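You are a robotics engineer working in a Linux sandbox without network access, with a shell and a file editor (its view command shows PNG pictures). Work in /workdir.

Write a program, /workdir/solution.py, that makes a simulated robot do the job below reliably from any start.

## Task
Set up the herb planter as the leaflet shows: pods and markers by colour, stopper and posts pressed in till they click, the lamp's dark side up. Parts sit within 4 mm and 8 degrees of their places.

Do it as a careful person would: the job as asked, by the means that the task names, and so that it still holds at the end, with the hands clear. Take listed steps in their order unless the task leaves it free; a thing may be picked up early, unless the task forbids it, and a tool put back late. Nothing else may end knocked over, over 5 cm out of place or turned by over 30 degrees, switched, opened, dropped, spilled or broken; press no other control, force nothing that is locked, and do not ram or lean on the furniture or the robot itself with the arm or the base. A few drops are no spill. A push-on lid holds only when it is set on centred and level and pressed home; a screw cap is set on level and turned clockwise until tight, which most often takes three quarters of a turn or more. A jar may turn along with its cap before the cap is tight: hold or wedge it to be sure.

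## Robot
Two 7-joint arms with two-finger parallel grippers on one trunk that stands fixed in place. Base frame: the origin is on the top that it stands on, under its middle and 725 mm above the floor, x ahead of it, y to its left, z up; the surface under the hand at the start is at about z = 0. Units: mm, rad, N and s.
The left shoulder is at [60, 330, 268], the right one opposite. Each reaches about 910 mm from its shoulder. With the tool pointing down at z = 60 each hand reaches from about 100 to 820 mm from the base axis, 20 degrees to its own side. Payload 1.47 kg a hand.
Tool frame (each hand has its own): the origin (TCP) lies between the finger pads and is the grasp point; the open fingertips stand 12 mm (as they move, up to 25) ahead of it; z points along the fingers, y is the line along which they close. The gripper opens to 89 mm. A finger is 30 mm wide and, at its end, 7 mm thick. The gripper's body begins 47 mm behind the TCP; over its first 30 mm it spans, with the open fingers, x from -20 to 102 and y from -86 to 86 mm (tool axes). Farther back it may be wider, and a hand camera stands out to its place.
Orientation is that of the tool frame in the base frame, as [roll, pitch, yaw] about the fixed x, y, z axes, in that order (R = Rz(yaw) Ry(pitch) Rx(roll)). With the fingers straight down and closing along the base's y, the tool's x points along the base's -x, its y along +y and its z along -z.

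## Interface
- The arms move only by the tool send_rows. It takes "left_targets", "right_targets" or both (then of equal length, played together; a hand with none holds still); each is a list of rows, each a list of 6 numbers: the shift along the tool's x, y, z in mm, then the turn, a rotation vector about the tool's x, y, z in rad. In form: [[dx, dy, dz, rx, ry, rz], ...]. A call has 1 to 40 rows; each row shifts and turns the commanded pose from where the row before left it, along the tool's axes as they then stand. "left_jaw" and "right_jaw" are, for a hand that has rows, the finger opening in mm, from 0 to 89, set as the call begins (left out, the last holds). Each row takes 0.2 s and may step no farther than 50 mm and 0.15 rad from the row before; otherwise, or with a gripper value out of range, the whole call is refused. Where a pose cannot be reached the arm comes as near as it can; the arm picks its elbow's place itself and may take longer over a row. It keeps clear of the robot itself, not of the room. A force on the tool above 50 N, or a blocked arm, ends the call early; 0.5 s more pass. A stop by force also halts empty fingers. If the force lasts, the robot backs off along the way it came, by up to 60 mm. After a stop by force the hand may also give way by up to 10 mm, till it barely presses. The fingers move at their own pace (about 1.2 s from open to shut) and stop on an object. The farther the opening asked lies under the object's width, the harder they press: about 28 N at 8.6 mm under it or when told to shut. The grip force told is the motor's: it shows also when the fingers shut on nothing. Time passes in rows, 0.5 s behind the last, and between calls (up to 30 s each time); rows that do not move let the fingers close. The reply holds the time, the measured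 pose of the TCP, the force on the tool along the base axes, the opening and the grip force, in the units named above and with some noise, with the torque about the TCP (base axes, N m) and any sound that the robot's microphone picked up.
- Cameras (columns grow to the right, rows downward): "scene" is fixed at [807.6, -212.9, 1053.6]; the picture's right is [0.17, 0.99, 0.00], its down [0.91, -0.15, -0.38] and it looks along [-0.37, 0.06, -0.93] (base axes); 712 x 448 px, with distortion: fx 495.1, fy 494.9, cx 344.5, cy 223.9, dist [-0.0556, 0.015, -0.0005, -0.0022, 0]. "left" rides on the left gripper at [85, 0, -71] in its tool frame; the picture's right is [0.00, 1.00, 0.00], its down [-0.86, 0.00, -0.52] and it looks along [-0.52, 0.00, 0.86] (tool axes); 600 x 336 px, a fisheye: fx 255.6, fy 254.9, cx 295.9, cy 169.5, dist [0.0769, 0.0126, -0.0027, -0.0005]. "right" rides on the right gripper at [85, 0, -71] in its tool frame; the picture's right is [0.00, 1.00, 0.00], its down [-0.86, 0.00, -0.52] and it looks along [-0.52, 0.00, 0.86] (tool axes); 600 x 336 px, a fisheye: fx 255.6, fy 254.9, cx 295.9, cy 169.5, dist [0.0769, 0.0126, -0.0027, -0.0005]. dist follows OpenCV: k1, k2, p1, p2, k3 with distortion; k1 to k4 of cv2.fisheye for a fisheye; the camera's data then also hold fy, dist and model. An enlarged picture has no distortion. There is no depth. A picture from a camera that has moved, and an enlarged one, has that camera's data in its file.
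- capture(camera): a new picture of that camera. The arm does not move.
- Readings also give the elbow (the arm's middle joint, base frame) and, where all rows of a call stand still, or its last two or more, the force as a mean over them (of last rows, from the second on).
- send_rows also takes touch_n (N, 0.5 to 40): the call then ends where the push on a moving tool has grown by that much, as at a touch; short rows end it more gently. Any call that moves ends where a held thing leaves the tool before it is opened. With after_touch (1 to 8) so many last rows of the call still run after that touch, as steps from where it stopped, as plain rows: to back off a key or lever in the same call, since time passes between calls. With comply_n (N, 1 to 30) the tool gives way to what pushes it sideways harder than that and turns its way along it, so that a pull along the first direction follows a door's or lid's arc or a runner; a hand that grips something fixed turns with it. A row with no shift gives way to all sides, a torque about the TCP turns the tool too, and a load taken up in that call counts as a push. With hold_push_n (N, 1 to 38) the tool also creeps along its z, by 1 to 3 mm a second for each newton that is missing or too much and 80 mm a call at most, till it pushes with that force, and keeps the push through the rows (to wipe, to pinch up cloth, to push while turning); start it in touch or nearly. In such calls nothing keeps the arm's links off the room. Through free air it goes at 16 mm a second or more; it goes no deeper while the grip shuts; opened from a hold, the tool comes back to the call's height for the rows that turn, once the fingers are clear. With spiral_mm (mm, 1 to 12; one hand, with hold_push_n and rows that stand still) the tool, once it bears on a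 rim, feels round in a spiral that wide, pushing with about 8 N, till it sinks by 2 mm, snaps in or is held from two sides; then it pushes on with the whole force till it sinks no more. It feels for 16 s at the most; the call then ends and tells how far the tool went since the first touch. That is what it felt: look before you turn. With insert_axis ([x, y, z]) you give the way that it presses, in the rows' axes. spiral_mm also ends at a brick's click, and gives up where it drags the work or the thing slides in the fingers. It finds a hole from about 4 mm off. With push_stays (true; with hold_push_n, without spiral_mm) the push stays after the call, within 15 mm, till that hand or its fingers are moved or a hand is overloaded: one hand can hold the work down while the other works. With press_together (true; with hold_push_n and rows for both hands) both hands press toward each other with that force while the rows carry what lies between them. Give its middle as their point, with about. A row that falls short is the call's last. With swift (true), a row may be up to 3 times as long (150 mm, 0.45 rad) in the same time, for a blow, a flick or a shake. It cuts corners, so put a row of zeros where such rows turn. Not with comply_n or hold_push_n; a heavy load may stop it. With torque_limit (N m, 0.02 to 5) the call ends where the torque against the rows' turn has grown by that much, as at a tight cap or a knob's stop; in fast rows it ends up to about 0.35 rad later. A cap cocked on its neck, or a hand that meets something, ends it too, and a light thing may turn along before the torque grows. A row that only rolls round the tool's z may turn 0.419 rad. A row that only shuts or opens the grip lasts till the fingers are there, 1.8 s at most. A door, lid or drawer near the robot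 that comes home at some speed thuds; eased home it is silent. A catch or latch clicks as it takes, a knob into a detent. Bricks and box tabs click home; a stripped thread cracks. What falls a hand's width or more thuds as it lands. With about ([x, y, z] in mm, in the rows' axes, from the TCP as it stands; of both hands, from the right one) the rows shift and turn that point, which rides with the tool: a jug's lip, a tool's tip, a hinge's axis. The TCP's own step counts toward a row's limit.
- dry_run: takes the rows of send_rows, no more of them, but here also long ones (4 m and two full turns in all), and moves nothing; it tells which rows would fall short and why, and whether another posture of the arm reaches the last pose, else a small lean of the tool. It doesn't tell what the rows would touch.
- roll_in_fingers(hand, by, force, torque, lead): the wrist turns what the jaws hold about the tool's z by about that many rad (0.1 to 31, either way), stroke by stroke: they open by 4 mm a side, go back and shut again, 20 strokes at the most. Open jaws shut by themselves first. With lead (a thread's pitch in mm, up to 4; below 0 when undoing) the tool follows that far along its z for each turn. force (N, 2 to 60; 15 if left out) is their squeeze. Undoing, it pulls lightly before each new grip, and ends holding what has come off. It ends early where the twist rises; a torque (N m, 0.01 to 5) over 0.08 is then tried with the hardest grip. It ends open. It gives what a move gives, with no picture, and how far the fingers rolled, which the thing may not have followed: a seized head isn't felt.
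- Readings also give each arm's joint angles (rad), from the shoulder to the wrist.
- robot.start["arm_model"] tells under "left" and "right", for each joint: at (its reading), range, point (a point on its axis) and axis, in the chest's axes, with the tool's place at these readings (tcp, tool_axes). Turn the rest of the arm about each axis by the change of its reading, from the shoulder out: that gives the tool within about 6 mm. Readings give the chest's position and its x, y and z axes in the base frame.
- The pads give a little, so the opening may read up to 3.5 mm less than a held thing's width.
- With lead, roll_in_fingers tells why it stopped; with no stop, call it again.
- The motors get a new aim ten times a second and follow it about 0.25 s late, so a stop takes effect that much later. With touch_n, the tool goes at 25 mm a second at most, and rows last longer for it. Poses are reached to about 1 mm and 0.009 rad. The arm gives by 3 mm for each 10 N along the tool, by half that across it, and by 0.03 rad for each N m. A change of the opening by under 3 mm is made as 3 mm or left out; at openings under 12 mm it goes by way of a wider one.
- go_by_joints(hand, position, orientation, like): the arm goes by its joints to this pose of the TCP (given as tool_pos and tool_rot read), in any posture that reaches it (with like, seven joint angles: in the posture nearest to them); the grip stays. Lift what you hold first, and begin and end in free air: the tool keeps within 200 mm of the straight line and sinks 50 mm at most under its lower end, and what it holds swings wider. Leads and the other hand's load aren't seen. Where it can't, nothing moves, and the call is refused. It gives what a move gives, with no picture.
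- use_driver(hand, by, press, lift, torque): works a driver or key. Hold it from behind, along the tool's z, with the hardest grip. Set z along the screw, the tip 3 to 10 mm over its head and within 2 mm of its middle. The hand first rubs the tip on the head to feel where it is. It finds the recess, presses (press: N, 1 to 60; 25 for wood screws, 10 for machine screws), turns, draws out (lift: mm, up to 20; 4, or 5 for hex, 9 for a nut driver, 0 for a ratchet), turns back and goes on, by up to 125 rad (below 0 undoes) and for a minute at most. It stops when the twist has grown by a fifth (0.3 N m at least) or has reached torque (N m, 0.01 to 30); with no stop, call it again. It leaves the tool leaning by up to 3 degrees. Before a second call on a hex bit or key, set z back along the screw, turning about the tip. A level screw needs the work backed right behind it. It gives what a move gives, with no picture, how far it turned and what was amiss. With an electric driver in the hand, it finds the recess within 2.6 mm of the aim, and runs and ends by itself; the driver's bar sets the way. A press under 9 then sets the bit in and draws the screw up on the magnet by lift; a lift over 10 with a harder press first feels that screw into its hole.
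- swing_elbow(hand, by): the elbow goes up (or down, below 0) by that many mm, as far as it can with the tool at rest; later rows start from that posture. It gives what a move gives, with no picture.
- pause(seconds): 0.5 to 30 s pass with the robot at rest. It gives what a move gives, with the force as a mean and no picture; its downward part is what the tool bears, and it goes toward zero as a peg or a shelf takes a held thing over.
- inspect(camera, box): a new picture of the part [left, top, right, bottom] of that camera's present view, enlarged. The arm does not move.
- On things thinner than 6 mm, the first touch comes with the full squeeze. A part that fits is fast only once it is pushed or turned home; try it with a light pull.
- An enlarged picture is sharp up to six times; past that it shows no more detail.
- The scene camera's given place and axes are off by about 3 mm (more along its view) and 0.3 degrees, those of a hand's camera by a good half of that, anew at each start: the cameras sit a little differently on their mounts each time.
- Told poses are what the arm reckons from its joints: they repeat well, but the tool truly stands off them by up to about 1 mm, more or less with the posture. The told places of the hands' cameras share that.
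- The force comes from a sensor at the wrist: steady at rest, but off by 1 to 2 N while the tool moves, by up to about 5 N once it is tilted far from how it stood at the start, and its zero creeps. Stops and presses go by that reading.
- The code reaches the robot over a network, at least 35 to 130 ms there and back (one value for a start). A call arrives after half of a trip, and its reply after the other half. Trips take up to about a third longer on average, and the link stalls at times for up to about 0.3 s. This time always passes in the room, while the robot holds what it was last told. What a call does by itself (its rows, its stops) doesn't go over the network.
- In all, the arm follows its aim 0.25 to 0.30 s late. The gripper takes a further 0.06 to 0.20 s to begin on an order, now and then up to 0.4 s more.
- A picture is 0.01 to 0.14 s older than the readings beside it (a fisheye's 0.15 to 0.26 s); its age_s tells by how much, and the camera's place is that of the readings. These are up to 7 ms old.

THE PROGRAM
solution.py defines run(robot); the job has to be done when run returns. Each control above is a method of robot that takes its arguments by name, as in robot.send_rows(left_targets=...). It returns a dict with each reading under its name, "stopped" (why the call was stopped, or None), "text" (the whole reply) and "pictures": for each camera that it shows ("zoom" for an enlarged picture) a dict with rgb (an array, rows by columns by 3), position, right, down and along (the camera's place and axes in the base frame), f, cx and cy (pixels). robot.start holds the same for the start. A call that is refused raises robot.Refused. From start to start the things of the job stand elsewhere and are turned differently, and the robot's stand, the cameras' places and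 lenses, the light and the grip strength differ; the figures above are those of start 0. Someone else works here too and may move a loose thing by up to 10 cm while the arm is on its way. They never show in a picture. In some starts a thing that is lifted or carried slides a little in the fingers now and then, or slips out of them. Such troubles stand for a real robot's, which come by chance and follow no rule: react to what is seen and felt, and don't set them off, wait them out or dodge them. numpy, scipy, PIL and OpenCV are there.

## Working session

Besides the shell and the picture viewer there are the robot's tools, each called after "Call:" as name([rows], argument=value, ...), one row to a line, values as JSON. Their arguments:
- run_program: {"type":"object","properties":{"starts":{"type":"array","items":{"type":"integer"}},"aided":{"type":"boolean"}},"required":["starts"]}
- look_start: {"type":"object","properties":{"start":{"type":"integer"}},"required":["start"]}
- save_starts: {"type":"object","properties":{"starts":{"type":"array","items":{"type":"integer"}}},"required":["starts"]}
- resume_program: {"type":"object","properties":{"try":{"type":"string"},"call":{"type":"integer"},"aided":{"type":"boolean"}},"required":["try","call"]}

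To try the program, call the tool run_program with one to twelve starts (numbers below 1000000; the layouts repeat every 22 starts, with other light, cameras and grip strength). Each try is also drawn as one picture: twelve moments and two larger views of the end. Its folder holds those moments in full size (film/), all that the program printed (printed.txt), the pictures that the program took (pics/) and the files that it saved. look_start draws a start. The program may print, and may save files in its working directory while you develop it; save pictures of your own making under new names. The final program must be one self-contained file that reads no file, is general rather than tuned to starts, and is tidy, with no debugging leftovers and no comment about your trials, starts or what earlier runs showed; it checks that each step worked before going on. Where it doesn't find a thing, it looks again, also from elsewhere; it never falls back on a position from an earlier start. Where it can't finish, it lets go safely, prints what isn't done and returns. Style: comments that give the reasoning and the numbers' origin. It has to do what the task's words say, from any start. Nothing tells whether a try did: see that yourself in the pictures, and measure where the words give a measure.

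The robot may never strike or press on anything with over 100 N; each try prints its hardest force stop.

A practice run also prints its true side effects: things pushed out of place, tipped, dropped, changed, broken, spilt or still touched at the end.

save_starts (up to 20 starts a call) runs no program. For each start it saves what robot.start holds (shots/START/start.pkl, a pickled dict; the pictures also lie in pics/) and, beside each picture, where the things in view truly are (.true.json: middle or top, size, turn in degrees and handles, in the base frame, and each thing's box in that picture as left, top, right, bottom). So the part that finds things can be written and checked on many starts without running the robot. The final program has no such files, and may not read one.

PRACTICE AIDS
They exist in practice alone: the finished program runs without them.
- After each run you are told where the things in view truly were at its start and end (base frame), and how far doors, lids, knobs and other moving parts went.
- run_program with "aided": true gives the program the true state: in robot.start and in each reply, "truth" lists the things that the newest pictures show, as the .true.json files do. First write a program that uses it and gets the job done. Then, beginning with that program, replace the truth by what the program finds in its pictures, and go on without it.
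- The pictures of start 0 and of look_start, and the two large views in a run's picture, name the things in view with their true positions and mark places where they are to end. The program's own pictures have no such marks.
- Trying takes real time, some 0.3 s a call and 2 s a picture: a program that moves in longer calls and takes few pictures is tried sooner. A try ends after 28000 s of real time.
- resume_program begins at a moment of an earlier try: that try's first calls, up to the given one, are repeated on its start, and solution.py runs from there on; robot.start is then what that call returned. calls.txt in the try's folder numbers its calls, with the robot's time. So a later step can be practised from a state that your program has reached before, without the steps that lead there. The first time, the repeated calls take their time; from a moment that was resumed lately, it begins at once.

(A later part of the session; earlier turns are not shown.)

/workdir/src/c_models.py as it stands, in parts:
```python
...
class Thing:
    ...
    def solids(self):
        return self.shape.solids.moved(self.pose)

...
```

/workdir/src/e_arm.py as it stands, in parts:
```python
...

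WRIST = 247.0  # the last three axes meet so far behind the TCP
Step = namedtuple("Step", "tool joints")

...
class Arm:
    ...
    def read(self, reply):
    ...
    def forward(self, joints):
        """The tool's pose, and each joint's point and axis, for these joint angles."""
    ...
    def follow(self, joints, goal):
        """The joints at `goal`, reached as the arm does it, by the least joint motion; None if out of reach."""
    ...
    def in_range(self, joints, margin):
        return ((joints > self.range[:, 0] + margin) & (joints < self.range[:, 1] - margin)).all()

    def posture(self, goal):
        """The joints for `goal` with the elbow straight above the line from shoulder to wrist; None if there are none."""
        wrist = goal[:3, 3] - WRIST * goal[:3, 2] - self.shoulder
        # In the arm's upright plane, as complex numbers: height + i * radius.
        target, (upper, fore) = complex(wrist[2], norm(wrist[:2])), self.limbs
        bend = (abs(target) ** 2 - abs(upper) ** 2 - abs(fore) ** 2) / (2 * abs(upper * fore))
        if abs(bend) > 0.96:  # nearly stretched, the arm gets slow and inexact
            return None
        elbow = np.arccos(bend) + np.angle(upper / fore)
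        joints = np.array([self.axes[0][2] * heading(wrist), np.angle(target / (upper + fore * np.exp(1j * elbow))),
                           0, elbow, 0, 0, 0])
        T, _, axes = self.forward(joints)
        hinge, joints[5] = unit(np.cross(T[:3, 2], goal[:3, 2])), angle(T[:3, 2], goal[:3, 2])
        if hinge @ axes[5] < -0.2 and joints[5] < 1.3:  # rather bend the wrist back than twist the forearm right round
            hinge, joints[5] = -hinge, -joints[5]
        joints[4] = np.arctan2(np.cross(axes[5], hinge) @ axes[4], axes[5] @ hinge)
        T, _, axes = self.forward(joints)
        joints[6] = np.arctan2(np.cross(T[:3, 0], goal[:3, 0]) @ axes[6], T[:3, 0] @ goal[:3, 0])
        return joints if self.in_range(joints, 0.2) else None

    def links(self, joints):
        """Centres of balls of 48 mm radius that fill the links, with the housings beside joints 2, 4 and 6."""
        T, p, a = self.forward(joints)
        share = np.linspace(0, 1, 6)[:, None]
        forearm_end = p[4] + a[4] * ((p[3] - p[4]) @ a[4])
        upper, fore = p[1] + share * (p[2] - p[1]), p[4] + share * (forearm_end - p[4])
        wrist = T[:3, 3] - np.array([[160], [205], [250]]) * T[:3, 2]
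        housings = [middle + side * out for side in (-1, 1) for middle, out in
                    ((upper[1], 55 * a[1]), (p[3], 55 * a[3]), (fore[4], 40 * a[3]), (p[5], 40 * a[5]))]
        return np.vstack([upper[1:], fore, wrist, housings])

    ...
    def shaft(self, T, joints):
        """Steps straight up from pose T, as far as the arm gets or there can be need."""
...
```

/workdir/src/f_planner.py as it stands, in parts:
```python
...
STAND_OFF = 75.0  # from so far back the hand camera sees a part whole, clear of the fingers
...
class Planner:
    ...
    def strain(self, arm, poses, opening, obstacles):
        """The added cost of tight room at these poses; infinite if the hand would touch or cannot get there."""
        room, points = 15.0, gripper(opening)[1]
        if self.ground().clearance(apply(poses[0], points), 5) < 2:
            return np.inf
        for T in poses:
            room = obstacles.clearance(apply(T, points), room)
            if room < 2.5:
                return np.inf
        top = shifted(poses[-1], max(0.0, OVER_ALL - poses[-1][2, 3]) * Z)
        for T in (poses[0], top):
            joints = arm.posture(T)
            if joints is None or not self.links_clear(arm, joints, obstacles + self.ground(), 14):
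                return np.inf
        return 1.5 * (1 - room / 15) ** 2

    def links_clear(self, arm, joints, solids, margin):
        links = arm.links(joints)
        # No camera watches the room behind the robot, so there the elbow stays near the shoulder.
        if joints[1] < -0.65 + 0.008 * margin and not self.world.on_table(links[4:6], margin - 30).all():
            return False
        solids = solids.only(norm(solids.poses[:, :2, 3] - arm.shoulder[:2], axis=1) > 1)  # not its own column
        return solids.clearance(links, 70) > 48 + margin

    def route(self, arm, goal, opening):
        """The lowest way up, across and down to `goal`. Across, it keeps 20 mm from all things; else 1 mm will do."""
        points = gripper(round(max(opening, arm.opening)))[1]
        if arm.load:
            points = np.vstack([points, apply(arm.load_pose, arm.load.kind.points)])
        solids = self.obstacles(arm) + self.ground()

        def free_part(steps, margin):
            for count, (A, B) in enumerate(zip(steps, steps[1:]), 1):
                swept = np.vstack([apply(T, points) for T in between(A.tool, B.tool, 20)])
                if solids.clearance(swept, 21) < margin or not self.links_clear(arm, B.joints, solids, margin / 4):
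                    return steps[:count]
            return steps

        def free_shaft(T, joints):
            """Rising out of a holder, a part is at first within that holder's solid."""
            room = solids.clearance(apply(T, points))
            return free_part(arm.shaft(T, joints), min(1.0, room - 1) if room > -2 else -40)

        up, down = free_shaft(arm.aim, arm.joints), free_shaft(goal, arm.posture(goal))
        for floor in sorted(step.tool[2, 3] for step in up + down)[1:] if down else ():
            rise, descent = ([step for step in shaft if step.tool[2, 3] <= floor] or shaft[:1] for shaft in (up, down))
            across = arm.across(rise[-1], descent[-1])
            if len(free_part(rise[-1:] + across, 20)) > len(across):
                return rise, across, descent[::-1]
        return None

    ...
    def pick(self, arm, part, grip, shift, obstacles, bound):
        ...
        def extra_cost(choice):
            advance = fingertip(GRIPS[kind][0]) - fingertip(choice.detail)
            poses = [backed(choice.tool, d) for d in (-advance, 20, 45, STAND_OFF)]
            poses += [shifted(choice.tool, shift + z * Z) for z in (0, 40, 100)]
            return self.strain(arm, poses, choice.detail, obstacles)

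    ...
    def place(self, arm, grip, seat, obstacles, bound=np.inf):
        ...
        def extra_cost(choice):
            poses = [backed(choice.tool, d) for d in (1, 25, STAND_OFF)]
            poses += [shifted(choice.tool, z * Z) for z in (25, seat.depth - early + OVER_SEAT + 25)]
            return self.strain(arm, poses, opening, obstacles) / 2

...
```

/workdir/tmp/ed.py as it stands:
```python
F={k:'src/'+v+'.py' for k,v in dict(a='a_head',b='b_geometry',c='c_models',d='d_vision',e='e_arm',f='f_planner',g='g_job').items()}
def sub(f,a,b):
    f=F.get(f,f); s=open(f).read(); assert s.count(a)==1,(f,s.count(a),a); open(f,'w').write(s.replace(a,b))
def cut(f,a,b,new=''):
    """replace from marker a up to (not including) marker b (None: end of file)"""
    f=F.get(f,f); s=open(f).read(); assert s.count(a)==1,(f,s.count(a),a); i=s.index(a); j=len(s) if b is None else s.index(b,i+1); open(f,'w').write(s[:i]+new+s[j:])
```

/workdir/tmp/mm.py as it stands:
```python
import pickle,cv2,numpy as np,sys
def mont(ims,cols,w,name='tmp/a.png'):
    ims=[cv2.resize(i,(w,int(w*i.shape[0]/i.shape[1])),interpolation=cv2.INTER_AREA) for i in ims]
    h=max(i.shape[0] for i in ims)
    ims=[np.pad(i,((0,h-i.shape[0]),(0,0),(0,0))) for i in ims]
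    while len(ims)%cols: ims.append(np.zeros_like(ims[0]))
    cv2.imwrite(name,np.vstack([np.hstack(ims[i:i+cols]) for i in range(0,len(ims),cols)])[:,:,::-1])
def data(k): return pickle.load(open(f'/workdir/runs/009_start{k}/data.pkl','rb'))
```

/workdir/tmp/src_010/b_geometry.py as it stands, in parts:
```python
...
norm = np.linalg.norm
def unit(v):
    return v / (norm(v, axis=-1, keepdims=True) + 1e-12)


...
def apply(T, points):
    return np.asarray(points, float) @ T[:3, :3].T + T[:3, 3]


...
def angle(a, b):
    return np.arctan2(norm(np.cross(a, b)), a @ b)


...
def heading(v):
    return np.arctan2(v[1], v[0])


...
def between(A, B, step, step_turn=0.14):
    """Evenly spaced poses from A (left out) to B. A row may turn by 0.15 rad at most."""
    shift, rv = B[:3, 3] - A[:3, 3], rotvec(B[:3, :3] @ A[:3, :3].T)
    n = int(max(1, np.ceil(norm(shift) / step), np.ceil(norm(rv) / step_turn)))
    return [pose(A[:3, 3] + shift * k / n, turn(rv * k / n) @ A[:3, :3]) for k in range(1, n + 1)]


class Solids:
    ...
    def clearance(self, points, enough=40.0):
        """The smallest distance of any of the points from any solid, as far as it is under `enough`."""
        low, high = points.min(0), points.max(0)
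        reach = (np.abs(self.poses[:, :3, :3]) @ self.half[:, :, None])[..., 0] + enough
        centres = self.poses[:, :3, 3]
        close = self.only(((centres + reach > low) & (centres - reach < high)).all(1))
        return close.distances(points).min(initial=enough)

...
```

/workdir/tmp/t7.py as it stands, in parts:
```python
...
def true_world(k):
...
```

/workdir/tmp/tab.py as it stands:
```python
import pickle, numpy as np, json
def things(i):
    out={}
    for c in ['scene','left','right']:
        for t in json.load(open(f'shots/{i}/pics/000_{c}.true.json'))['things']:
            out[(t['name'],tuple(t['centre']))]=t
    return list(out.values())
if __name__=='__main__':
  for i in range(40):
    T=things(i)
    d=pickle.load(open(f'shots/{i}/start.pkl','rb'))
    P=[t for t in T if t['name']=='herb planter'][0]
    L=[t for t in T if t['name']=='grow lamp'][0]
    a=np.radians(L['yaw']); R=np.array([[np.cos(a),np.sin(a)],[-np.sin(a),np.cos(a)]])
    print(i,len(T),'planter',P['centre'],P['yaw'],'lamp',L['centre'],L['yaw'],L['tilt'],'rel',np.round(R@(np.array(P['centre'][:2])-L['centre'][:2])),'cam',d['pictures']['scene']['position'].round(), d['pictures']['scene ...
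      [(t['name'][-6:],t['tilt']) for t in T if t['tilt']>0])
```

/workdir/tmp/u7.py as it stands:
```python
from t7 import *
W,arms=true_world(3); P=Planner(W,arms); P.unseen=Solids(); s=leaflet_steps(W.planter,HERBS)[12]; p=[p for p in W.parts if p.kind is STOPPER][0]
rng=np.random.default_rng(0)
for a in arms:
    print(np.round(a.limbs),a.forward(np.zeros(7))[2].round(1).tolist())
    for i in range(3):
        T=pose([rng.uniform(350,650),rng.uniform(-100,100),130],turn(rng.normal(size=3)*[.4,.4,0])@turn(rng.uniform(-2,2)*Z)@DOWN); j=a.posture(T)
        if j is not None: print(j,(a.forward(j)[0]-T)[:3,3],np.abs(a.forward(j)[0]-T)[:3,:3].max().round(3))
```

```bash
cd /workdir && cat > tmp/u8.py <<'E'
from t7 import *
W,arms=true_world(3)
for a in arms:
    T,p,ax=a.forward(np.zeros(7))
    print(p.round(1)); print(ax.round(2)); print(T.round(2)); print(a.at)
E
python3 tmp/u8.py; cat src/g_job.py
```

```text
[[  60.1  329.9  268. ]
 [  60.1  329.9  268. ]
 [  60.1  329.9  561. ]
 [ 112.7  329.9  561. ]
 [  35.2  330.   903.5]
 [  35.2  330.   903.5]
 [ -40.8  329.9 1000.5]]
[[ 0.  0. -1.]
 [ 0.  1.  0.]
 [-0.  0. -1.]
 [-0.  1. -0.]
 [ 0. -0. -1.]
 [-0.  1. -0.]
 [-0. -0. -1.]]
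[[  -1.      0.      0.    -40.73]
 [  -0.     -1.      0.    329.93]
 [   0.      0.      1.   1150.3 ]
 [   0.      0.      0.      1.  ]]
[ 0.81 -0.4  -0.2   2.1  -0.08  1.43 -2.5 ]
[[  60.1 -330.1  268. ]
 [  60.1 -330.1  268. ]
 [  60.1 -330.1  561.1]
 [ 112.5 -330.1  561. ]
 [  35.  -330.1  903.7]
 [  35.  -330.1  903.7]
 [ -40.9 -330.2 1000.6]]
[[ 0.  0.  1.]
 [-0.  1.  0.]
 [-0. -0.  1.]
 [-0.  1.  0.]
 [-0. -0.  1.]
 [-0.  1.  0.]
 [-0. -0.  1.]]
[[  -1.     -0.     -0.    -40.98]
 [   0.     -1.     -0.   -330.28]
 [  -0.     -0.      1.   1150.4 ]
 [   0.      0.      0.      1.  ]]
[ 1.08 -0.57 -0.44  2.21 -0.23  1.46 -2.41]
# ---------------------------------------------------------------------------------------- the job

ATTEMPTS = 7  # at each step


class Job:
    def __init__(self, robot):
        self.robot = robot
        self.arms = [Arm(robot, side) for side in ("left", "right")]
        self.scene_error = np.eye(4)
        self.world = self.planner = None
        self.steps = []
        self.origin = None  # the seat from which the part in the hand was taken

    # ---- pictures

    def scene_view(self, frame):
        picture = self.robot.inspect(camera="scene", box=[int(v) for v in frame])["pictures"]["zoom"]
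        return View(picture, self.scene_error, sum((arm.solids(arm.joints, arm.tool) for arm in self.arms), Solids()))

    def whole_scene(self):
        height, width = np.shape(self.robot.start["pictures"]["scene"]["rgb"])[:2]
        return self.scene_view([0, 0, width - 1, height - 1])

    def scene_tiles(self):
        """Overlapping views, each about 600 mm wide, of the table within the arms' reach."""
        plain = View(self.robot.start["pictures"]["scene"], np.eye(4), Solids())
        places = self.world.work_area()
        pixels = plain.pixels(places[plain.border(places) > 0])
        whole = np.array(plain.image.shape[1::-1]) - 1
        size = whole * min(1.0, 600 / plain.pixel_size(self.world.planter.middle) / whole[0])
        overlap = 0.17 * size[0]
        last = np.clip(pixels.max(0) - size, 0, whole - size)
        first = np.minimum(pixels.min(0), last)
        counts = np.ceil((last - first) / (size - overlap)).astype(int) + 1
        corners = np.array(list(itertools.product(*map(np.linspace, first, last, counts))))
        return [self.scene_view([*corner, *(corner + size)]) for corner in corners
                if (np.abs(pixels - corner - size / 2) < (size - overlap) / 2).all(1).any()]

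    def hand_view(self, arm, points, settled=False):
        """An enlarged picture of the points from the arm's camera."""
        if not settled:  # the picture is up to 0.26 s older than the pose told with it
            arm.read(self.robot.pause(seconds=0.6))
        lens = self.robot.start["pictures"][arm.side]
        local = apply(inverse(arm.tool @ arm.camera), points)
        off_axis = np.arctan2(norm(local[:, :2], axis=1), local[:, 2])[:, None]
        pixels = lens["f"] * off_axis * (1 + lens["dist"][0] * off_axis ** 2) * unit(local[:, :2])
        # Beyond 200 pixels from the middle the fisheye's picture is stretched too much when it is flattened.
        pixels = np.clip(np.clip(pixels, -200, 200) + [lens["cx"], lens["cy"]], 12, np.shape(lens["rgb"])[1::-1] - np.array(13))
        frame = [int(v) for v in (*(pixels.min(0) - 12), *(pixels.max(0) + 12))]
        picture = self.robot.inspect(camera=arm.side, box=frame)["pictures"]["zoom"]
        return View(picture, arm.mount_error, gripper(round(arm.opening))[0].moved(arm.tool))

    def close_up(self, arm, thing, margin, settled=False):
        points = apply(thing.pose, thing.shape.points[::5])
        return self.hand_view(arm, np.vstack([points + shift for shift in radial(around(6), margin)]), settled)

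    # ---- moving about

    def go(self, arm, goal, opening=None):
        """Takes the hand to `goal` on a free path, after the other arm has gone to its rest."""
        for other in self.arms:
            if other is not arm and goal is not arm.rest:
                self.park(other)
        route = self.planner.route(arm, goal, opening or 0)
        if route is None:
            log('noroute', arm.side, arm.joints, arm.aim[:3, 3], goal[:3, 3], goal[:3, 2], arm.posture(goal)); pickle.dump((arm.side, arm.aim, goal, opening), open(f'noroute{SPY.n}.pkl', 'wb')); log('nr', views=[self.whole_scene()])  #DEV
            raise Trouble(f"no free path for the {arm.side} hand")
        arm.travel(*route, opening)

    def park(self, arm):
        if arm.aim is not arm.rest:
            self.go(arm, arm.rest)

    def view_from_near(self, thing, margin, preference=lambda sight: 0.0):
        """Takes a free hand to where it sees the thing well, and returns its view; None if there is no such place."""
        choice = self.planner.viewpoint([arm for arm in self.arms if not arm.load], thing, preference)
        if not choice.arm:
            return None
        with self.planner.trying(choice):
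            self.go(choice.arm, choice.tool, WIDE)
        return self.close_up(choice.arm, thing, margin)

    def views_from_two_sides(self, part):
        """One picture cannot tell a part's height; two can, if they are taken some 45 degrees apart."""
        first = self.view_from_near(part, 25)
        if first is None:
            raise Trouble(f"no view of the {part.kind.name}")
        second = self.view_from_near(part, 25, lambda sight: 3 * max(0.0, 0.8 - angle(sight, first.eye - part.middle)))
        return [first, second or first]

    # ---- finding things

    def survey(self):
        """Finds everything, reads the leaflet, and learns how the cameras truly sit."""
        for arm in self.arms:  # nothing is known yet, so the hands first rise above whatever may stand there
            arm.move(shifted(arm.aim, max(0.0, arm.rest[2, 3] - arm.aim[2, 3]) * Z), step=48)
            here, rest = Step(arm.aim, arm.joints), Step(arm.rest, arm.posture(arm.rest))
            arm.travel([here], arm.across(here, rest), [rest])
        world = find_world(self.whole_scene())
        if world is None:
            raise Trouble("the planter is not to be seen")
        self.world, self.planner = world, Planner(world, self.arms)
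        for arm in self.arms:
            self.calibrate_hand(arm)
            self.park(arm)
        whole, *tiles = scene = [self.whole_scene(), *self.scene_tiles()]
        self.scene_error, _ = calibrate(scene, world.planter.pose, Solids(), [3, 3, 5] + [0.005] * 3,
                                        [0.3] * 3 + [0.001] * 3)
        for thing in (world.board, world.leaflet):
            thing.pose = Fit(thing.shape, thing.pose, scene, world.planter.solids, STANDING, reach=14).pose
        world.search(tiles)
        log('survey', report(self), self.scene_error[:3, 3], views=scene)  #DEV
        self.sweep(whole.eye)
        herbs = read_leaflet(world.leaflet, whole)
        if herbs is None:
            panel = Thing(PATCH, world.leaflet.pose @ pose([105, 50, 0]))
            herbs = read_leaflet(world.leaflet, self.view_from_near(panel, 0) or whole)
        log('leaflet', herbs)  #DEV
        if herbs is None:
            raise Trouble("the leaflet cannot be read")
        self.planner.unseen = Solids()
        self.steps = leaflet_steps(world.planter, herbs)

    def calibrate_hand(self, arm):
        """Seen with the wrist at three rolls, the planter stays in one place only if the camera's place is right."""
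        world, rolls, views = self.world, (-1.4, 0.0, 1.4), []
        choice = self.planner.viewpoint([arm], world.planter, rolls=rolls)
        if choice.arm:
            for roll in rolls:
                self.go(arm, choice.tool @ pose(R=turn(roll * Z)), WIDE)
                views.append(self.close_up(arm, world.planter, 10))
            rough = Fit(PLANTER, world.planter.pose, views, Solids(), STANDING, reach=14).pose
            mount_error, T = calibrate(views, rough, world.solids(world.planter), [1.7] * 3 + [0.003] * 3, STANDING)
            shares = [Fit(PLANTER, T, [view], Solids(), UNMOVED).share for view in views]
            log('calib', arm.side, mount_error[:3, 3], np.array(shares), vs_truth(Thing(PLANTER, T)))  #DEV
            if min(shares) < 0.35:
                raise Trouble("the planter is not where it was seen")
            arm.mount_error, world.planter.pose = mount_error, T

    def look_again(self):
        """After trouble: finds out what the hands still hold and where everything is now."""
        for arm in self.arms:
            if arm.load and not self.still_holds(arm):
                self.world.dropped.add(arm.load.kind)
                self.world.forget(arm.load)
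                arm.load = None
                arm.move(backed(arm.aim, 30), WIDER_TO_GRASP[0] + GRIPS[self.world.vanished[-1].kind][0])
            self.park(arm)
        whole, tiles = self.whole_scene(), self.scene_tiles()
        self.world.update(whole, tiles, [arm.load for arm in self.arms])
        log('again', report(self), views=[whole, *tiles])  #DEV
        self.sweep(whole.eye)

    def sweep(self, scene_eye):
        """Seeks missing parts with the hand cameras: first where they were last and where the scene camera is blind."""
        world = self.world
        places = world.work_area()
        places = places[world.solids().distances(places).min(0) > 5]
        urge = (1 + 10.0 * world.solids().hide(places, scene_eye)) * np.exp(np.minimum(world.board.margin(places), 0) / 100)
        for part in world.vanished[-1:]:
            urge += 30 * np.exp(-norm((places - part.middle)[:, :2], axis=1) / 80)
        neighbours = norm(places[:, None] - places, axis=2) < 80
        for _ in range(14):
            if not any(map(world.missing, KIT)):
                break
            best = np.argmax(neighbours @ urge)
            urge[neighbours[best]] *= 0.3
            view = self.view_from_near(Thing(PATCH, pose(places[best] * [1, 1, 0])), 40)
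            if view:
                world.search([view])
                log('sweep', places[best], report(self), views=[view])  #DEV
                urge[(view.border(places) > 40) & ~(world.solids() + view.robot_solids).hide(places, view.eye)] *= 0.2

    def measure(self, part, views):
        """Updates a loose part's pose from hand views of where it was last seen."""
        world, kind, others = self.world, part.kind, self.world.solids(part)
        steps = np.arange(-30, 31, kind.grain)
        pixels = views[0].pixels(apply(part.pose, kind.spot) + np.array(list(itertools.product(steps, steps, [0]))))
        found = world.anyhow(kind, views, pixels, others)
        if len(views) > 1 and kind in world.dropped:  # it may have come to rest on anything
            anywhere = best_fit(kind, [(0, part.pose), (0, found.pose)], views, others, FREE)
            found = anywhere if anywhere.merit > found.merit + 0.1 * found.samples else found
        log('measure', kind.name, found, 'moved', found.middle - part.middle, vs_truth(found), views=views)  #DEV
        if found.share < DOUBTFUL:
            world.forget(part)
            raise Trouble(f"the {kind.name} is no longer where it was")
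        turned = found.pose[:3, 0] @ part.pose[:3, 0] < 0  # its outline is the same from both sides
        part.shape, part.pose = found.shape, found.pose @ pose(R=turn(turned * np.pi * Z))

    def measure_planter(self, arm, settled=True):
        planter = self.world.planter
        view = self.close_up(arm, planter, 5, settled)
        found = Fit(PLANTER, planter.pose, [view], self.world.solids(planter), UNMOVED)
        log('planter', found, found.middle - planter.middle, vs_truth(found), views=[view])  #DEV
        if found.samples >= 20:
            if found.share < LIKELY:
                raise Trouble("the planter is no longer where it was")
            self.world.move_planter(found.pose)

    # ---- taking a part

    def fetch(self, seat):
        """Picks up a part for the seat. Returns the arm that has it and the seat to take it to."""
        world, studied = self.world, {}
        parts = [part for part in world.parts if part.kind is seat.kind and not part.seat]
        if not parts:
            raise Trouble(f"no {seat.kind.name} is to be found")

        def needs_study(part):
            return part not in studied and (part.tilt > 0.02 or part.kind in world.dropped)

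        part = min(parts, key=lambda part: part.tilt)
        for _ in range(7):
            if needs_study(part):
                studied[part] = self.views_from_two_sides(part)
                self.measure(part, studied[part])
            choice = self.planner.next_move(parts, seat)
            if not choice.arm:
                raise Trouble(f"no way to take the {seat.kind.name} to its place")
            arm, (part, target, opening) = choice.arm, choice.detail
            log('plan', arm.side, choice.cost, choice.tool[:3, 3], choice.tool[:3, 2], opening, 'direct' if target is seat else 'STAGE')  #DEV
            if needs_study(part):
                continue
            with self.planner.trying(choice):
                self.go(arm, backed(choice.tool, STAND_OFF), opening)
                planned = Thing(part.shape, part.pose)
                self.measure(part, [self.close_up(arm, part, 25), *studied.get(part, [])])
                change = rotvec(part.pose[:3, :3] @ planned.pose[:3, :3].T)
                if part.kind.is_round:
                    change = swing(planned.pose[:3, 2], part.pose[:3, 2])
                if norm(part.middle - planned.middle) < 5 and norm(change) < 0.12:  # else the grasp is planned anew
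                    self.grasp(arm, part, pose(part.middle, turn(change)) @ shifted(choice.tool, -planned.middle))
                    return arm, target
        raise Trouble(f"the {seat.kind.name} does not stay in its place")

    def grasp(self, arm, part, tool):
        world, kind, width = self.world, part.kind, GRIPS[part.kind][0]

        def give_up(reason):
            arm.move(backed(tool, STAND_OFF), step=20)
            raise Trouble(reason)

        arm.move(backed(tool, 45))
        if arm.move(tool, touch_n=7)["stopped"]:
            give_up(f"the fingers met something beside the {kind.name}")
        arm.settle(tool, [10 * Z])
        view = self.close_up(arm, part, 10)
        last_look = Fit(part.shape, part.pose, [view], world.solids(part), UNMOVED)
        log('last', last_look, last_look.middle - part.middle, views=[view])  #DEV
        if last_look.share < 0.25 and last_look.samples >= 24:
            give_up(f"the {kind.name} is not between the fingers")
        arm.set_fingers(max(0, width - 12))  # 8.6 mm under its width give the full squeeze
        log('grip', arm.opening, arm.squeeze, arm.force)  #DEV
        if not -4.5 < arm.opening - width < 2:
            arm.set_fingers(width + WIDER_TO_RELEASE)
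            give_up(f"the fingers did not close on the {kind.name}")
        shift = self.planner.way_out(part)
        in_holder = part.shape is not kind
        self.origin = Seat(kind, world.board, inverse(world.board.pose) @ part.pose, 20.0 * in_holder * (kind is not LAMP))
        if in_holder:
            world.empty_holders += kind.holder.moved(part.pose)
        # The pads centre the part and turn it square to themselves.
        held = inverse(arm.tool) @ part.pose
        middle, axis = apply(held, kind.middle) * [1, 0, 1], unit(held[:3, 2] * [1, 0, 1])
        across = Y if held[1, 1] >= 0 else -Y
        R = np.array([np.cross(across, axis), across, axis]).T
        arm.load, arm.load_pose, part.shape = part, pose(middle - R @ kind.middle, R), kind
        if shift.any():
            arm.move(shifted(tool, shift + 0.7 * Z), step=6)
        if arm.move(shifted(tool, shift + 35 * Z), step=12)["stopped"]:
            raise Trouble(f"the {kind.name} did not come up")

    def still_holds(self, arm):
        arm.read(self.robot.pause(seconds=0.6))
        return arm.squeeze > 8 and arm.opening > 1.5

    def measure_load(self, arm):
        """Updates the pose of the part in the fingers, and tells whether it has slid."""
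        part, kind = arm.load, arm.load.kind
        if not self.still_holds(arm):
            raise Trouble(f"the {kind.name} has slipped out")
        view = self.close_up(arm, part, 20, settled=True)
        found = find_in_fingers(kind, part.pose, backed(arm.tool, -12), view)
        change = norm(apply(found.pose, kind.points) - apply(part.pose, kind.points), axis=1).max()
        log('load', found, 'change', change, 'was', vs_truth(part), 'now', vs_truth(found), views=[view])  #DEV
        part.pose, arm.load_pose = found.pose, inverse(arm.tool) @ found.pose
        return change > 4

    # ---- putting it in

    def carry(self, arm, wanted):
        """Brings the part over the wanted seat or, if it cannot go in as it is held, over a free spot.

        Returns that seat and the part's pose in it at which to let go.
        """
        part, planner = arm.load, self.planner
        for _ in range(3):
            for seat in (wanted, *planner.rests(part, np.eye(3)) * (part.kind.with_holder is part.kind), self.origin):
                choice = planner.place(arm, inverse(arm.load_pose), seat, planner.obstacles(arm))
                if choice.arm:
                    break
            else:
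                raise Trouble(f"no way to put the {part.kind.name} down")
            with planner.trying(choice):
                self.go(arm, shifted(choice.tool, (seat.depth + OVER_SEAT - choice.detail[2, 3]) * Z))
            if not self.measure_load(arm):
                break
        return seat, choice.detail

    def insert(self, arm, seat, end):
        """Lowers the part into the seat by feel, till it has the pose `end` there, and lets go."""
        part, clicks = arm.load, arm.clicks

        def tool_at(height):
            return shifted(seat.pose @ end @ inverse(arm.load_pose), (height - end[2, 3]) * Z)

        def height():
            return part.pose[2, 3] - seat.pose[2, 3]

        def lower():
            """Down to where a sliding part is let go, else till it bears; the arm gives by 2 mm under 7 N."""
            way = (end[2, 3] or -7) - height()
            return arm.move(shifted(arm.aim, way * Z), step=3, touch_n=7 if seat.depth else 3)["stopped"]

        on_planter = seat.on is self.world.planter
        if on_planter:
            self.measure_planter(arm)
        arm.move(tool_at(seat.depth + 5), step=10)
        arm.settle(tool_at(seat.depth + 5), apply(arm.load_pose, np.outer([-0.45, 0.45], part.kind.size * X)))
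        bears = lower()
        log('down', end[2, 3], height(), bears is not None, arm.force, vs_truth(part))  #DEV
        for _ in range(2):  # a dome can catch twice, on the pod and on the basket
            if seat.depth and height() > end[2, 3] + 2.5 and self.still_holds(arm):
                arm.push_down(8, 2, spiral_mm=4)
                log('spiral', height(), arm.force, (inverse(seat.pose) @ part.pose)[:3, 3])  #DEV
                if part.kind is DOME and height() < 6:  # let go off centre, it tips into the well
                    arm.move(tool_at(height() + 3), step=2)
                bears = lower()
        try:
            if self.still_holds(arm):
                if on_planter:
                    self.measure_planter(arm)
                if not (bears or end[2, 3]) or height() > (seat.depth - 4 if seat.depth else 8):
                    raise Trouble(f"the {part.kind.name} does not go in")
                for force in (20, 37, 37) * seat.clicks:  # a post slides in the fingers till it meets the palm
                    if arm.clicks == clicks:
                        arm.push_down(force)
                        log('press', force, height(), arm.force, vs_truth(part))  #DEV
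        except Trouble:
            arm.move(tool_at(seat.depth + OVER_SEAT), step=10)
            raise
        seat.awaits_click = seat.clicks and arm.clicks == clicks
        arm.load, part.pose = None, seat.pose
        if on_planter:
            part.seat, seat.part = seat, part
        arm.set_fingers(GRIPS[part.kind][0] + WIDER_TO_RELEASE)
        arm.move(backed(arm.aim, STAND_OFF), step=20)

    def press(self, seat):
        """Presses on the part in the seat with shut fingers: till it clicks, or just lightly to free a jam."""
        choice = self.planner.press(seat)
        if not choice.arm:
            raise Trouble(f"no way to press the {seat.kind.name}")
        arm, clicks = choice.arm, choice.arm.clicks
        with self.planner.trying(choice):
            self.go(arm, shifted(choice.tool, (seat.depth + 10) * Z), 0)
            arm.set_fingers(0)
            arm.move(shifted(choice.tool, -3 * Z), step=3, touch_n=6)
            if seat.awaits_click and apart(arm.tool, choice.tool) < 4:
                arm.push_down(38, 10)
            log('fingerpress', arm.tool[2, 3] - choice.tool[2, 3], arm.force)  #DEV
            arm.move(shifted(choice.tool, STAND_OFF * Z), step=20)
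        seat.awaits_click &= arm.clicks == clicks

    def sits_right(self, seat, views):
        """Whether the views show the part home, with a margin to the 4 mm and 8 degrees that are allowed."""
        part = seat.part
        under = [other for other in self.world.parts if part.kind is DOME and norm(other.middle - part.middle) < 35]
        found = find_in_seat(part.kind, seat.pose, views, self.world.solids(part, *under))
        off = inverse(seat.pose) @ found.pose
        turned = angle(off[:3, 2], Z) if part.kind.is_round else norm(rotvec(off[:3, :3]))
        log('check', found, off[:3, 3], turned, vs_truth(Thing(part.kind, seat.pose)), views=views)  #DEV
        right = found.share > DOUBTFUL and norm(off[:3, 3]) < 3.2 and turned < 0.11
        part.pose = seat.pose if right else found.pose
        return right

    def fill(self, seat):
        """Does one step of the leaflet, and checks it."""
        log('=====', seat.kind.name)  #DEV
        for _ in range(4):  # the part may have to be put down and taken anew on the way
            if not seat.part:
                holding = [(arm, seat) for arm in self.arms if arm.load]
                arm, target = holding[0] if holding else self.fetch(seat)
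                self.insert(arm, *self.carry(arm, target))
                if seat.part and not seat.awaits_click and self.sits_right(seat, [self.close_up(arm, seat.part, 15)]):
                    return
        part = seat.part
        if not part:
            raise Trouble(f"the {seat.kind.name} cannot be held so that it goes in")
        right = self.sits_right(seat, self.views_from_two_sides(part))
        if seat.awaits_click or part.pose[2, 3] > seat.pose[2, 3] + 2:
            self.press(seat)
            right = self.sits_right(seat, self.views_from_two_sides(part))
        if not right:  # it is taken up again like any loose part
            part.seat = seat.part = None
            self.world.dropped.add(part.kind)
            raise Trouble(f"the {part.kind.name} does not sit right")
        if seat.awaits_click:
            raise Trouble(f"the {part.kind.name} has not clicked")

    def withdraw(self):
        """Puts back what a hand still holds, and takes the hands away."""
        for arm in self.arms:
            if arm.load and self.still_holds(arm):
                self.insert(arm, *self.carry(arm, self.origin))
            self.park(arm)

    def insist(self, step, *arguments):
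        """Runs a step, after trouble again with a new look round; tells whether it came to its end."""
        for attempt in range(ATTEMPTS):
            try:
                if attempt and self.steps:
                    self.look_again()
                step(*arguments)
                return True
            except (Trouble, self.robot.Refused) as trouble:
                print(f"Setback: {trouble}.")
                log('TROUBLE', trouble)  #DEV
        return False


def run(robot):
    job = Job(robot)
    if not job.insist(job.survey):
        print("Not done: all steps, as the things could not be made out.")
        return
    left = list(itertools.dropwhile(lambda seat: job.insist(job.fill, seat), job.steps))
    job.insist(job.withdraw)
    print(f"Not done: {', '.join(seat.kind.name for seat in left)}." if left else "The planter is set up.")
```

```bash
cd /workdir && cat > tmp/e1.py <<'E'
exec(open('tmp/ed.py').read())
sub('e','WRIST = 247.0  # the last three axes meet so far behind the TCP\n','WRIST, WRIST_ASIDE = 247.0, 76.0  # in the arm\'s model, the wrist\'s hinge is so far behind the TCP and off its axis\n')
cut('e','    def posture(self, goal):','    def links(self','''    def posture(self, goal):
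        """The joints for `goal` with the elbow right above the line from shoulder to wrist; None if there are none."""
        (upper, fore), fingers = self.limbs, goal[:3, 2]
        behind = goal[:3, 3] - WRIST * fingers - self.shoulder
        for sense in (1, -1):  # the wrist bent forward, else back
            hinge = unit(np.cross(Z, behind))
            for _ in range(12):  # the wrist's place and the direction of its hinge depend on each other
                wrist = behind + WRIST_ASIDE * unit(np.cross(hinge, fingers))
                target = complex(wrist[2], norm(wrist[:2]))  # height + i * radius, in the arm's upright plane
                bend = (abs(target) ** 2 - abs(upper) ** 2 - abs(fore) ** 2) / (2 * abs(upper * fore))
                elbow = np.arccos(np.clip(bend, -1, 1)) + np.angle(upper / fore)
                lift = np.angle(target / (upper + fore * np.exp(1j * elbow)))
                outward = unit(wrist * [1, 1, 0])
                forearm = np.cos(lift + elbow) * Z + np.sin(lift + elbow) * outward
                guess, hinge = hinge, sense * unit(np.cross(forearm, fingers))
                if norm(hinge - guess) < 0.01:
                    break
            twist = np.arctan2(np.cross(np.cross(Z, outward), hinge) @ forearm, np.cross(Z, outward) @ hinge)
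            # Nearly stretched, or with its wrist straight, the arm gets slow and inexact.
            if abs(bend) < 0.96 and norm(hinge - guess) < 0.01 and abs(twist) < 2.2:
                up = self.axes[0][2]  # the two arms' rolling joints count in opposite senses
                joints = np.array([up * heading(wrist), lift, 0, elbow, up * twist, sense * angle(forearm, fingers), 0])
                unrolled = self.forward(joints)[0][:3, 0]
                joints[6] = up * np.arctan2(np.cross(unrolled, goal[:3, 0]) @ fingers, unrolled @ goal[:3, 0])
                if self.in_range(joints, 0.2):
                    return joints
        return None

''')
E
python3 tmp/e1.py && python3 tmp/u7.py && (python3 tmp/t7.py 0 1 2 3 4 5 6 7 8 9 10 > tmp/a.txt 2>&1 & python3 tmp/t7.py 11 12 13 14 15 16 17 18 19 20 21 > tmp/b.txt 2>&1; wait; cat tmp/a.txt tmp/b.txt)
```

```text
[293.+53.j 342.-77.j] [[0.0, 0.0, -1.0], [0.0, 1.0, 0.0], [-0.0, 0.0, -1.0], [-0.0, 1.0, -0.0], [0.0, -0.0, -1.0], [-0.0, 1.0, -0.0], [-0.0, -0.0, -1.0]]
[ 0.72  0.75  0.    1.22 -0.17  1.38  2.42] [0.2  0.18 0.24] 0.0
[0.65 0.57 0.   1.73 0.64 0.36 0.26] [-0.22 -0.55  0.49] 0.0
[293.+52.j 343.-78.j] [[0.0, 0.0, 1.0], [-0.0, 1.0, 0.0], [-0.0, -0.0, 1.0], [-0.0, 1.0, 0.0], [-0.0, -0.0, 1.0], [-0.0, 1.0, 0.0], [-0.0, -0.0, 1.0]]
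[ 0.57  0.57  0.    1.53  0.24  1.53 -0.09] [0.15 0.   0.22] 0.0
[ 0.72  0.38  0.    1.89 -0.62  0.88  0.52] [ 0.2  -0.08  0.42] 0.0
[0.53 0.66 0.   1.36 0.06 1.34 1.27] [-0.04 -0.02  0.29] 0.0
0 R R R j R[basket 3.0 30/60] R R R R R R R R R R R R R 7.4
1 R R R R R R R R R R R R R R R R 8.4
2 R R R R[basket 3.6 47/45] R R R R L L L L L R R R R 10.3
3 R R R R R R R R L L L L L L L L 6.6
4 R R R R R R R R L L L L R R R R 5.6
5 R R R R R R R L L L L L R R R R 5.4
6 R R R R R R R R R R R R R R R R 6.5
7 R R R R R R R L L L L L R R R R 6.7
8 R R R R R R R L L L L L R R R R 4.9
    right [ 456.83 -152.18  137.58] [ 668.   -371.    141.26]
      up 138:40/-17/0.3 173:40/-3/0.1 208:40/13/-0.0 243:40/31/-0.1 278:40/51/-0.2 313:40/51/-0.3 348:40/51/-0.3 383:40/51/-0.3 418:40/51/-0.3 453:40/51/-0.3
      down 141:40/51/0.5 176:40/51/0.5 211:40/51/0.5 246:40/51/0.5 281:40/51/0.5 316:40/51/0.5 351:40/51/0.6 386:40/51/0.7
9 R R R j R[basket 3.1 30/60] NOROUTE R R R R R R R R R R R R R 17.8
10 R R R R L R L L L L L L L L L L 7.5
11 R R R R L L L L L L L L L L L L 6.5
12 R R R R R R R R R R R R R R R R 6.4
    left [578.22 266.89 167.75] [822.17 107.96 108.54]
      up 168:40/51/0.1 203:40/51/0.0 238:40/51/-0.0 273:40/51/-0.1 308:40/51/-0.1 343:40/51/-0.1 378:40/51/-0.1 413:40/51/-0.1 448:40/51/-0.1
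      down 
13 j L[basket 2.4 30/30] NOROUTE L[basket 3.9 45/45] L[basket 3.2 45/45] L L L L L L L L R R L L L L 11.9
14 R R R R R R R R L L L L R R R R 6.4
15 R R R R R R R R R R R R R R R R 5.9
16 R R R R R R R R L L L L R R R R 5.7
17 R R R R[basket 2.8 45/45] R L R L L L[dome 1.2 15/15 shift] L L L L L L L 14.2
    left [571.33 224.79 167.75] [846.61 239.93  96.54]
      up 168:40/51/0.1 203:40/51/0.0 238:40/51/-0.1 273:40/51/-0.1 308:40/51/-0.1 343:40/51/-0.1 378:40/51/-0.1 413:40/51/-0.1 448:40/51/-0.1
      down 
18 L[basket 2.3 30/30] NOROUTE L[basket 3.1 45/45] R R[basket 3.2 30/60] L L L L L j R L L R R L L L L 16.5
19 R R R[basket 2.9 30/60] R R R R R L L L L R R R R 6.2
20 R R R R R R R L L L L L L L R R 4.9
21 R R R R R R R R L L R R R R R R 7.8
```

```bash
cd /workdir && cat > tmp/e1.py <<'E'
exec(open('tmp/ed.py').read())
cut('e','    def posture(self, goal):','    def links(self','''    def posture(self, goal):
        """The joints for `goal` with the elbow above the line from shoulder to wrist; None if there are none."""
        (upper, fore), fingers = self.limbs, goal[:3, 2]
        behind = goal[:3, 3] - WRIST * fingers - self.shoulder
        hinge = unit(np.cross(Z, behind))
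        for _ in range(4):  # the wrist's place and the direction of its hinge depend on each other
            wrist = behind + WRIST_ASIDE * unit(np.cross(hinge, fingers))
            target = complex(wrist[2], norm(wrist[:2]))  # height + i * radius, in the arm's upright plane
            stretch = (abs(target) ** 2 - abs(upper) ** 2 - abs(fore) ** 2) / (2 * abs(upper * fore))
            elbow = np.arccos(np.clip(stretch, -1, 1)) + np.angle(upper / fore)
            lift = np.angle(target / (upper + fore * np.exp(1j * elbow)))
            outward = unit(wrist * [1, 1, 0])
            forearm, level = np.cos(lift + elbow) * Z + np.sin(lift + elbow) * outward, np.cross(Z, outward)
            bend = np.cross(forearm, fingers)
            hinge = unit(np.sign(bend @ hinge) * bend + 0.1 * level)  # the hinge of a straight wrist stays level
        if stretch > 0.96:  # nearly stretched, the arm gets slow and inexact
            return None
        sense = self.axes[0][2]  # the two arms' rolling joints count in opposite senses
        joints = np.array([sense * heading(wrist), lift, 0, elbow, sense * angle_about(forearm, level, hinge),
                           angle_about(hinge, forearm, fingers), 0])
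        joints[6] = sense * angle_about(fingers, self.forward(joints)[0][:3, 0], goal[:3, 0])
        joints = self.follow(joints, goal)
        return joints if joints is not None and self.in_range(joints, 0.2) else None

''')
E
python3 tmp/e1.py; cat src/b_geometry.py; grep -n "def why" -A14 tmp/lib.py
```

```text
# ---------------------------------------------------------------------------------------- geometry

X, Y, Z = np.eye(3)
norm = np.linalg.norm


def unit(v):
    return v / (norm(v, axis=-1, keepdims=True) + 1e-12)


def turn(rotvec):
    return cv2.Rodrigues(np.array(rotvec, float))[0]


def rotvec(R):
    """The rotation vector of R; written out for small turns, which OpenCV rounds to zero."""
    if np.trace(R) > 2.9999:
        return np.array([R[2, 1] - R[1, 2], R[0, 2] - R[2, 0], R[1, 0] - R[0, 1]]) / 2
    return cv2.Rodrigues(np.array(R, float))[0].ravel()


def pose(position=(0, 0, 0), R=np.eye(3)):
    T = np.eye(4)
    T[:3, :3], T[:3, 3] = R, position
    return T


def inverse(T):
    return pose(-T[:3, :3].T @ T[:3, 3], T[:3, :3].T)


def apply(T, points):
    return np.asarray(points, float) @ T[:3, :3].T + T[:3, 3]


def shifted(T, by):
    return pose(T[:3, 3] + by, T[:3, :3])


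def angle(a, b):
    return np.arctan2(norm(np.cross(a, b)), a @ b)


def swing(a, b):
    """The rotation vector of the shortest turn that takes direction a to direction b."""
    axis = np.cross(a, b)
    if norm(axis) < 1e-9:
        axis = np.cross(a, X if abs(a[0]) < 0.9 else Y)
    return unit(axis) * angle(a, b)


def heading(v):
    return np.arctan2(v[1], v[0])


def wrap(a):
    return (a + np.pi) % (2 * np.pi) - np.pi


def around(count):
    return np.arange(count) * 2 * np.pi / count


def apart(A, B):
    return norm(A[:3, 3] - B[:3, 3])


def between(A, B, step, step_turn=0.14):
    """Evenly spaced poses from A (left out) to B. A row may turn by 0.15 rad at most."""
    shift, rv = B[:3, 3] - A[:3, 3], rotvec(B[:3, :3] @ A[:3, :3].T)
    n = int(max(1, np.ceil(norm(shift) / step), np.ceil(norm(rv) / step_turn)))
    return [pose(A[:3, 3] + shift * k / n, turn(rv * k / n) @ A[:3, :3]) for k in range(1, n + 1)]


class Solids:
    """A set of boxes and cylinders: each has a pose, three half sizes and a flag for round."""

    def __init__(self, poses=(), half=(), is_round=()):
        self.poses = np.array(poses, float).reshape(-1, 4, 4)
        self.half = np.array(half, float).reshape(-1, 3)
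        self.is_round = np.array(is_round, bool)

    def __add__(self, other):
        return Solids(np.r_[self.poses, other.poses], np.r_[self.half, other.half],
                      np.r_[self.is_round, other.is_round])

    def moved(self, T):
        return Solids(T @ self.poses, self.half, self.is_round)

    def only(self, keep):
        return Solids(self.poses[keep], self.half[keep], self.is_round[keep])

    def _local(self, points):
        """The points in each solid's own frame, as [solid, axis, point]."""
        return self.poses[:, :3, :3].transpose(0, 2, 1) @ (points.T - self.poses[:, :3, 3:])

    def distances(self, points):
        """Signed distance of each point from each solid, as [solid, point]."""
        local, is_round = self._local(points), self.is_round
        over = np.abs(local) - self.half[:, :, None]
        over[is_round, 0] = np.sqrt(local[is_round, 0] ** 2 + local[is_round, 1] ** 2) - self.half[is_round, :1]
        over[is_round, 1] = -1e3
        return np.sqrt((np.maximum(over, 0) ** 2).sum(1)) + np.minimum(over.max(1), 0)

    def near(self, centre, radius):
        return self.only(self.distances(centre[None])[:, 0] < radius)

    def clearance(self, points, enough=40.0):
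        """The smallest distance of any of the points from any solid, as far as it is under `enough`."""
        low, high = points.min(0), points.max(0)
        reach = (np.abs(self.poses[:, :3, :3]) @ self.half[:, :, None])[..., 0] + enough
        centres = self.poses[:, :3, 3]
        close = self.only(((centres + reach > low) & (centres - reach < high)).all(1))
        return close.distances(points).min(initial=enough)

    def hide(self, points, eye, shrink=0.0):
        """Which points cannot be seen from `eye`: the sight line is cut with each solid's slabs."""
        start = self._local(points)
        ray = self._local(eye[None]) - start + 1e-9
        half = np.maximum(self.half - shrink, 0.01)[:, :, None]
        middle, spread = -start / ray, half / np.abs(ray)
        s, r = start[self.is_round, :2], ray[self.is_round, :2]
        length = (r * r).sum(1)
        nearest = -(s * r).sum(1) / length
        chord = nearest ** 2 - ((s * s).sum(1) - half[self.is_round, 0] ** 2) / length
        middle[self.is_round, :2] = nearest[:, None]
        spread[self.is_round, :2] = (np.sign(chord) * np.sqrt(np.abs(chord)))[:, None]
        return (np.maximum((middle - spread).max(1), 0) < np.minimum((middle + spread).min(1), 1)).any(0)

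    def surfaces(self, spacing):
        """For each solid, points on its surface that are at most `spacing` apart."""
        clouds = []
        for T, half, is_round in zip(self.poses, self.half, self.is_round):
            counts = np.ceil(2 * half / spacing).astype(int) + 1
            if is_round:
                counts[:2] = np.maximum(counts[:2], 5)
            grid = np.stack(np.meshgrid(*[np.linspace(-1, 1, n) for n in counts]), -1).reshape(-1, 3)
            grid = grid[np.abs(grid).max(1) == 1]
            if is_round:
                grid[:, :2] = unit(grid[:, :2]) * np.abs(grid[:, :2]).max(1, keepdims=True)
            clouds.append(apply(T, grid * half))
        return clouds


def box(x, y, z):
    """A box, given by its ranges along the three axes."""
    ranges = np.array([x, y, z], float)
    return Solids([pose(ranges.mean(1))], [np.abs(ranges[:, 1] - ranges[:, 0]) / 2], [False])


def cylinder(radius, z0, z1, x=0.0, y=0.0):
    return Solids([pose([x, y, (z0 + z1) / 2])], [[radius, radius, abs(z1 - z0) / 2]], [True])


def bar(a, b, half_x, half_y):
    """A box that runs from point a to point b."""
    a, b = np.array(a, float), np.array(b, float)
    return Solids([pose((a + b) / 2, turn(swing(Z, b - a)))], [[half_x, half_y, norm(b - a) / 2]], [False])


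75:def why(P,a,T,op):
76-    pts=gripper(round(max(op,a.opening)))[1]
77-    if a.load: pts=np.vstack([pts,apply(a.load_pose,a.load.kind.points)])
78-    S=P.obstacles(a)+P.ground(); S2=S.only(norm(S.poses[:,:2,3]-a.shoulder[:2],axis=1)>1)
79-    for nm,sh in (('up',a.shaft(a.aim,a.joints)),('down',a.shaft(T,a.posture(T)))):
80-        print('     ',nm,' '.join(f'{s.tool[2,3]:.0f}:{S.clearance(apply(s.tool,pts)):.0f}/{S2.clearance(a.links(s.joints),99)-48:.0f}/{s.joints[1]:.1f}' for s in sh))
81-def looks(d):
82-    """yields the logged looks of a run folder, with Views rebuilt"""
83-    import os
84-    calls=[l.split() for l in open(d+'/calls.log')]
85-    ns=[int(c[0]) for c in calls if c[2]=='inspect']; fs=sorted(glob.glob(d+'/pics/*zoom.png'),key=lambda f:int(os.path.basename(f).split('_')[0]))
86-    pic=dict(zip(ns,fs)); f=open(d+'/looks.pkl','rb'); out=[]
87-    while True:
88-        try: out.append(Look(pickle.load(f),pic))
89-        except EOFError: return out
```

```bash
cd /workdir && cat > tmp/e1.py <<'E'
exec(open('tmp/ed.py').read())
sub('b','def swing(a, b):','''def angle_about(axis, a, b):
    """The signed turn about the axis from direction a to direction b."""
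    return np.arctan2(np.cross(a, b) @ axis, a @ b)


def swing(a, b):''')
sub('f','for T in (poses[0], top):','for T in (*poses[:2], top):')
sub('f','(-advance, 20, 45, STAND_OFF)','(-advance, STAND_OFF, 45, 20)')
sub('f','(1, 25, STAND_OFF)','(1, STAND_OFF, 25)')
cut('f','        def free_part(steps, margin):','        up, down =','''        def free_part(steps, margin, link_margin):
            for count, (A, B) in enumerate(zip(steps, steps[1:]), 1):
                swept = np.vstack([apply(T, points) for T in between(A.tool, B.tool, 20)])
                if solids.clearance(swept, 21) < margin or not self.links_clear(arm, B.joints, solids, link_margin):
                    return steps[:count]
            return steps

        def free_shaft(T, joints, link_margin):
            """Rising out of a holder, a part is at first within that holder's solid."""
            room = solids.clearance(apply(T, points))
            return free_part(arm.shaft(T, joints), min(1.0, room - 1) if room > -2 else -40, link_margin)

''')
sub('f','''        up, down = free_shaft(arm.aim, arm.joints), free_shaft(goal, arm.posture(goal))
''','''        up = free_shaft(arm.aim, arm.joints, 0 if self.links_clear(arm, arm.joints, solids, 0) else -40)
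        down = free_shaft(goal, arm.posture(goal), 0)
''')
sub('f','across, 20)) >','across, 20, 5)) >')
E
python3 tmp/e1.py && python3 tmp/u7.py && (python3 tmp/t7.py 0 1 2 3 4 5 6 7 8 9 10 > tmp/a.txt 2>&1 & python3 tmp/t7.py 11 12 13 14 15 16 17 18 19 20 21 > tmp/b.txt 2>&1; wait; cat tmp/a.txt tmp/b.txt)
```

```text
[293.+53.j 342.-77.j] [[0.0, 0.0, -1.0], [0.0, 1.0, 0.0], [-0.0, 0.0, -1.0], [-0.0, 1.0, -0.0], [0.0, -0.0, -1.0], [-0.0, 1.0, -0.0], [-0.0, -0.0, -1.0]]
[ 0.73  0.75 -0.01  1.22 -0.16  1.38  2.42] [ 0.   -0.01  0.03] 0.0
[ 0.94  0.21 -0.32  2.38  0.43 -0.01 -1.79] [ 0.03  0.06 -0.  ] 0.0
[0.59 0.57 0.06 1.74 0.58 0.34 0.3 ] [0.16 0.17 0.63] 0.001
[293.+52.j 343.-78.j] [[0.0, 0.0, 1.0], [-0.0, 1.0, 0.0], [-0.0, -0.0, 1.0], [-0.0, 1.0, 0.0], [-0.0, -0.0, 1.0], [-0.0, 1.0, 0.0], [-0.0, -0.0, 1.0]]
[ 0.57  0.57  0.01  1.53  0.24  1.53 -0.09] [ 0.03 -0.    0.06] 0.0
[ 0.74  0.38 -0.02  1.89 -0.61  0.88  0.52] [-0.05  0.17  0.26] 0.001
[0.53 0.66 0.   1.36 0.05 1.34 1.27] [ 0.64 -1.22  0.22] 0.005
0 R R R j R[basket 3.0 30/60] R R R R R R R R R R R R R 10.8
1 R R R R R R R R R R R R R R R R 9.5
2 R R R R[basket 3.6 47/45] R R R R L L L L L R R R R 7.6
3 R R R R R R R R L L L L L L L L 7.7
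4 R R R R R R R R L L L L R R R R 8.9
5 R R R R R R R L L L L L R R R R 8.6
6 R R R R R R R R R R R R R R R R 9.7
7 R R R R R R R L L L L L R R R R 10.1
8 R R R R R R R L L L L L R R R R 8.0
9 R R R j R[basket 3.1 30/60] R R R R R R R R R R R R R 17.5
10 R R R R L R L L L L L L L L L L 6.9
11 R R R R L L L L L L L L L L L L 9.3
12 R R R R R R R R R R R R R R R R 9.0
13 L[basket 2.4 30/30] j L[basket 3.9 45/45] j L[basket 3.2 45/45] L L L L L L L L R R L L L L 15.4
14 R R R R R R R R L L L L R R R R 8.9
15 R R R R R R R R R R R R R R R R 8.1
16 R R R R R R R R L L L L R R R R 8.0
17 R R R R[basket 2.8 45/45] R L R L L L[dome 1.2 15/15 shift] L L L L L L L 17.3
18 L[basket 2.3 30/30] j L[basket 3.1 45/45] L L[basket 3.0 30/60] L L L L L j R L L R R L L L L 20.2
19 R R R[basket 3.0 30/60] R R R R R L L L L R R R R 9.1
20 R R R R R R R L L L L L L L R R 6.2
21 R R R R R R R R L L R R R R R R 10.4
```

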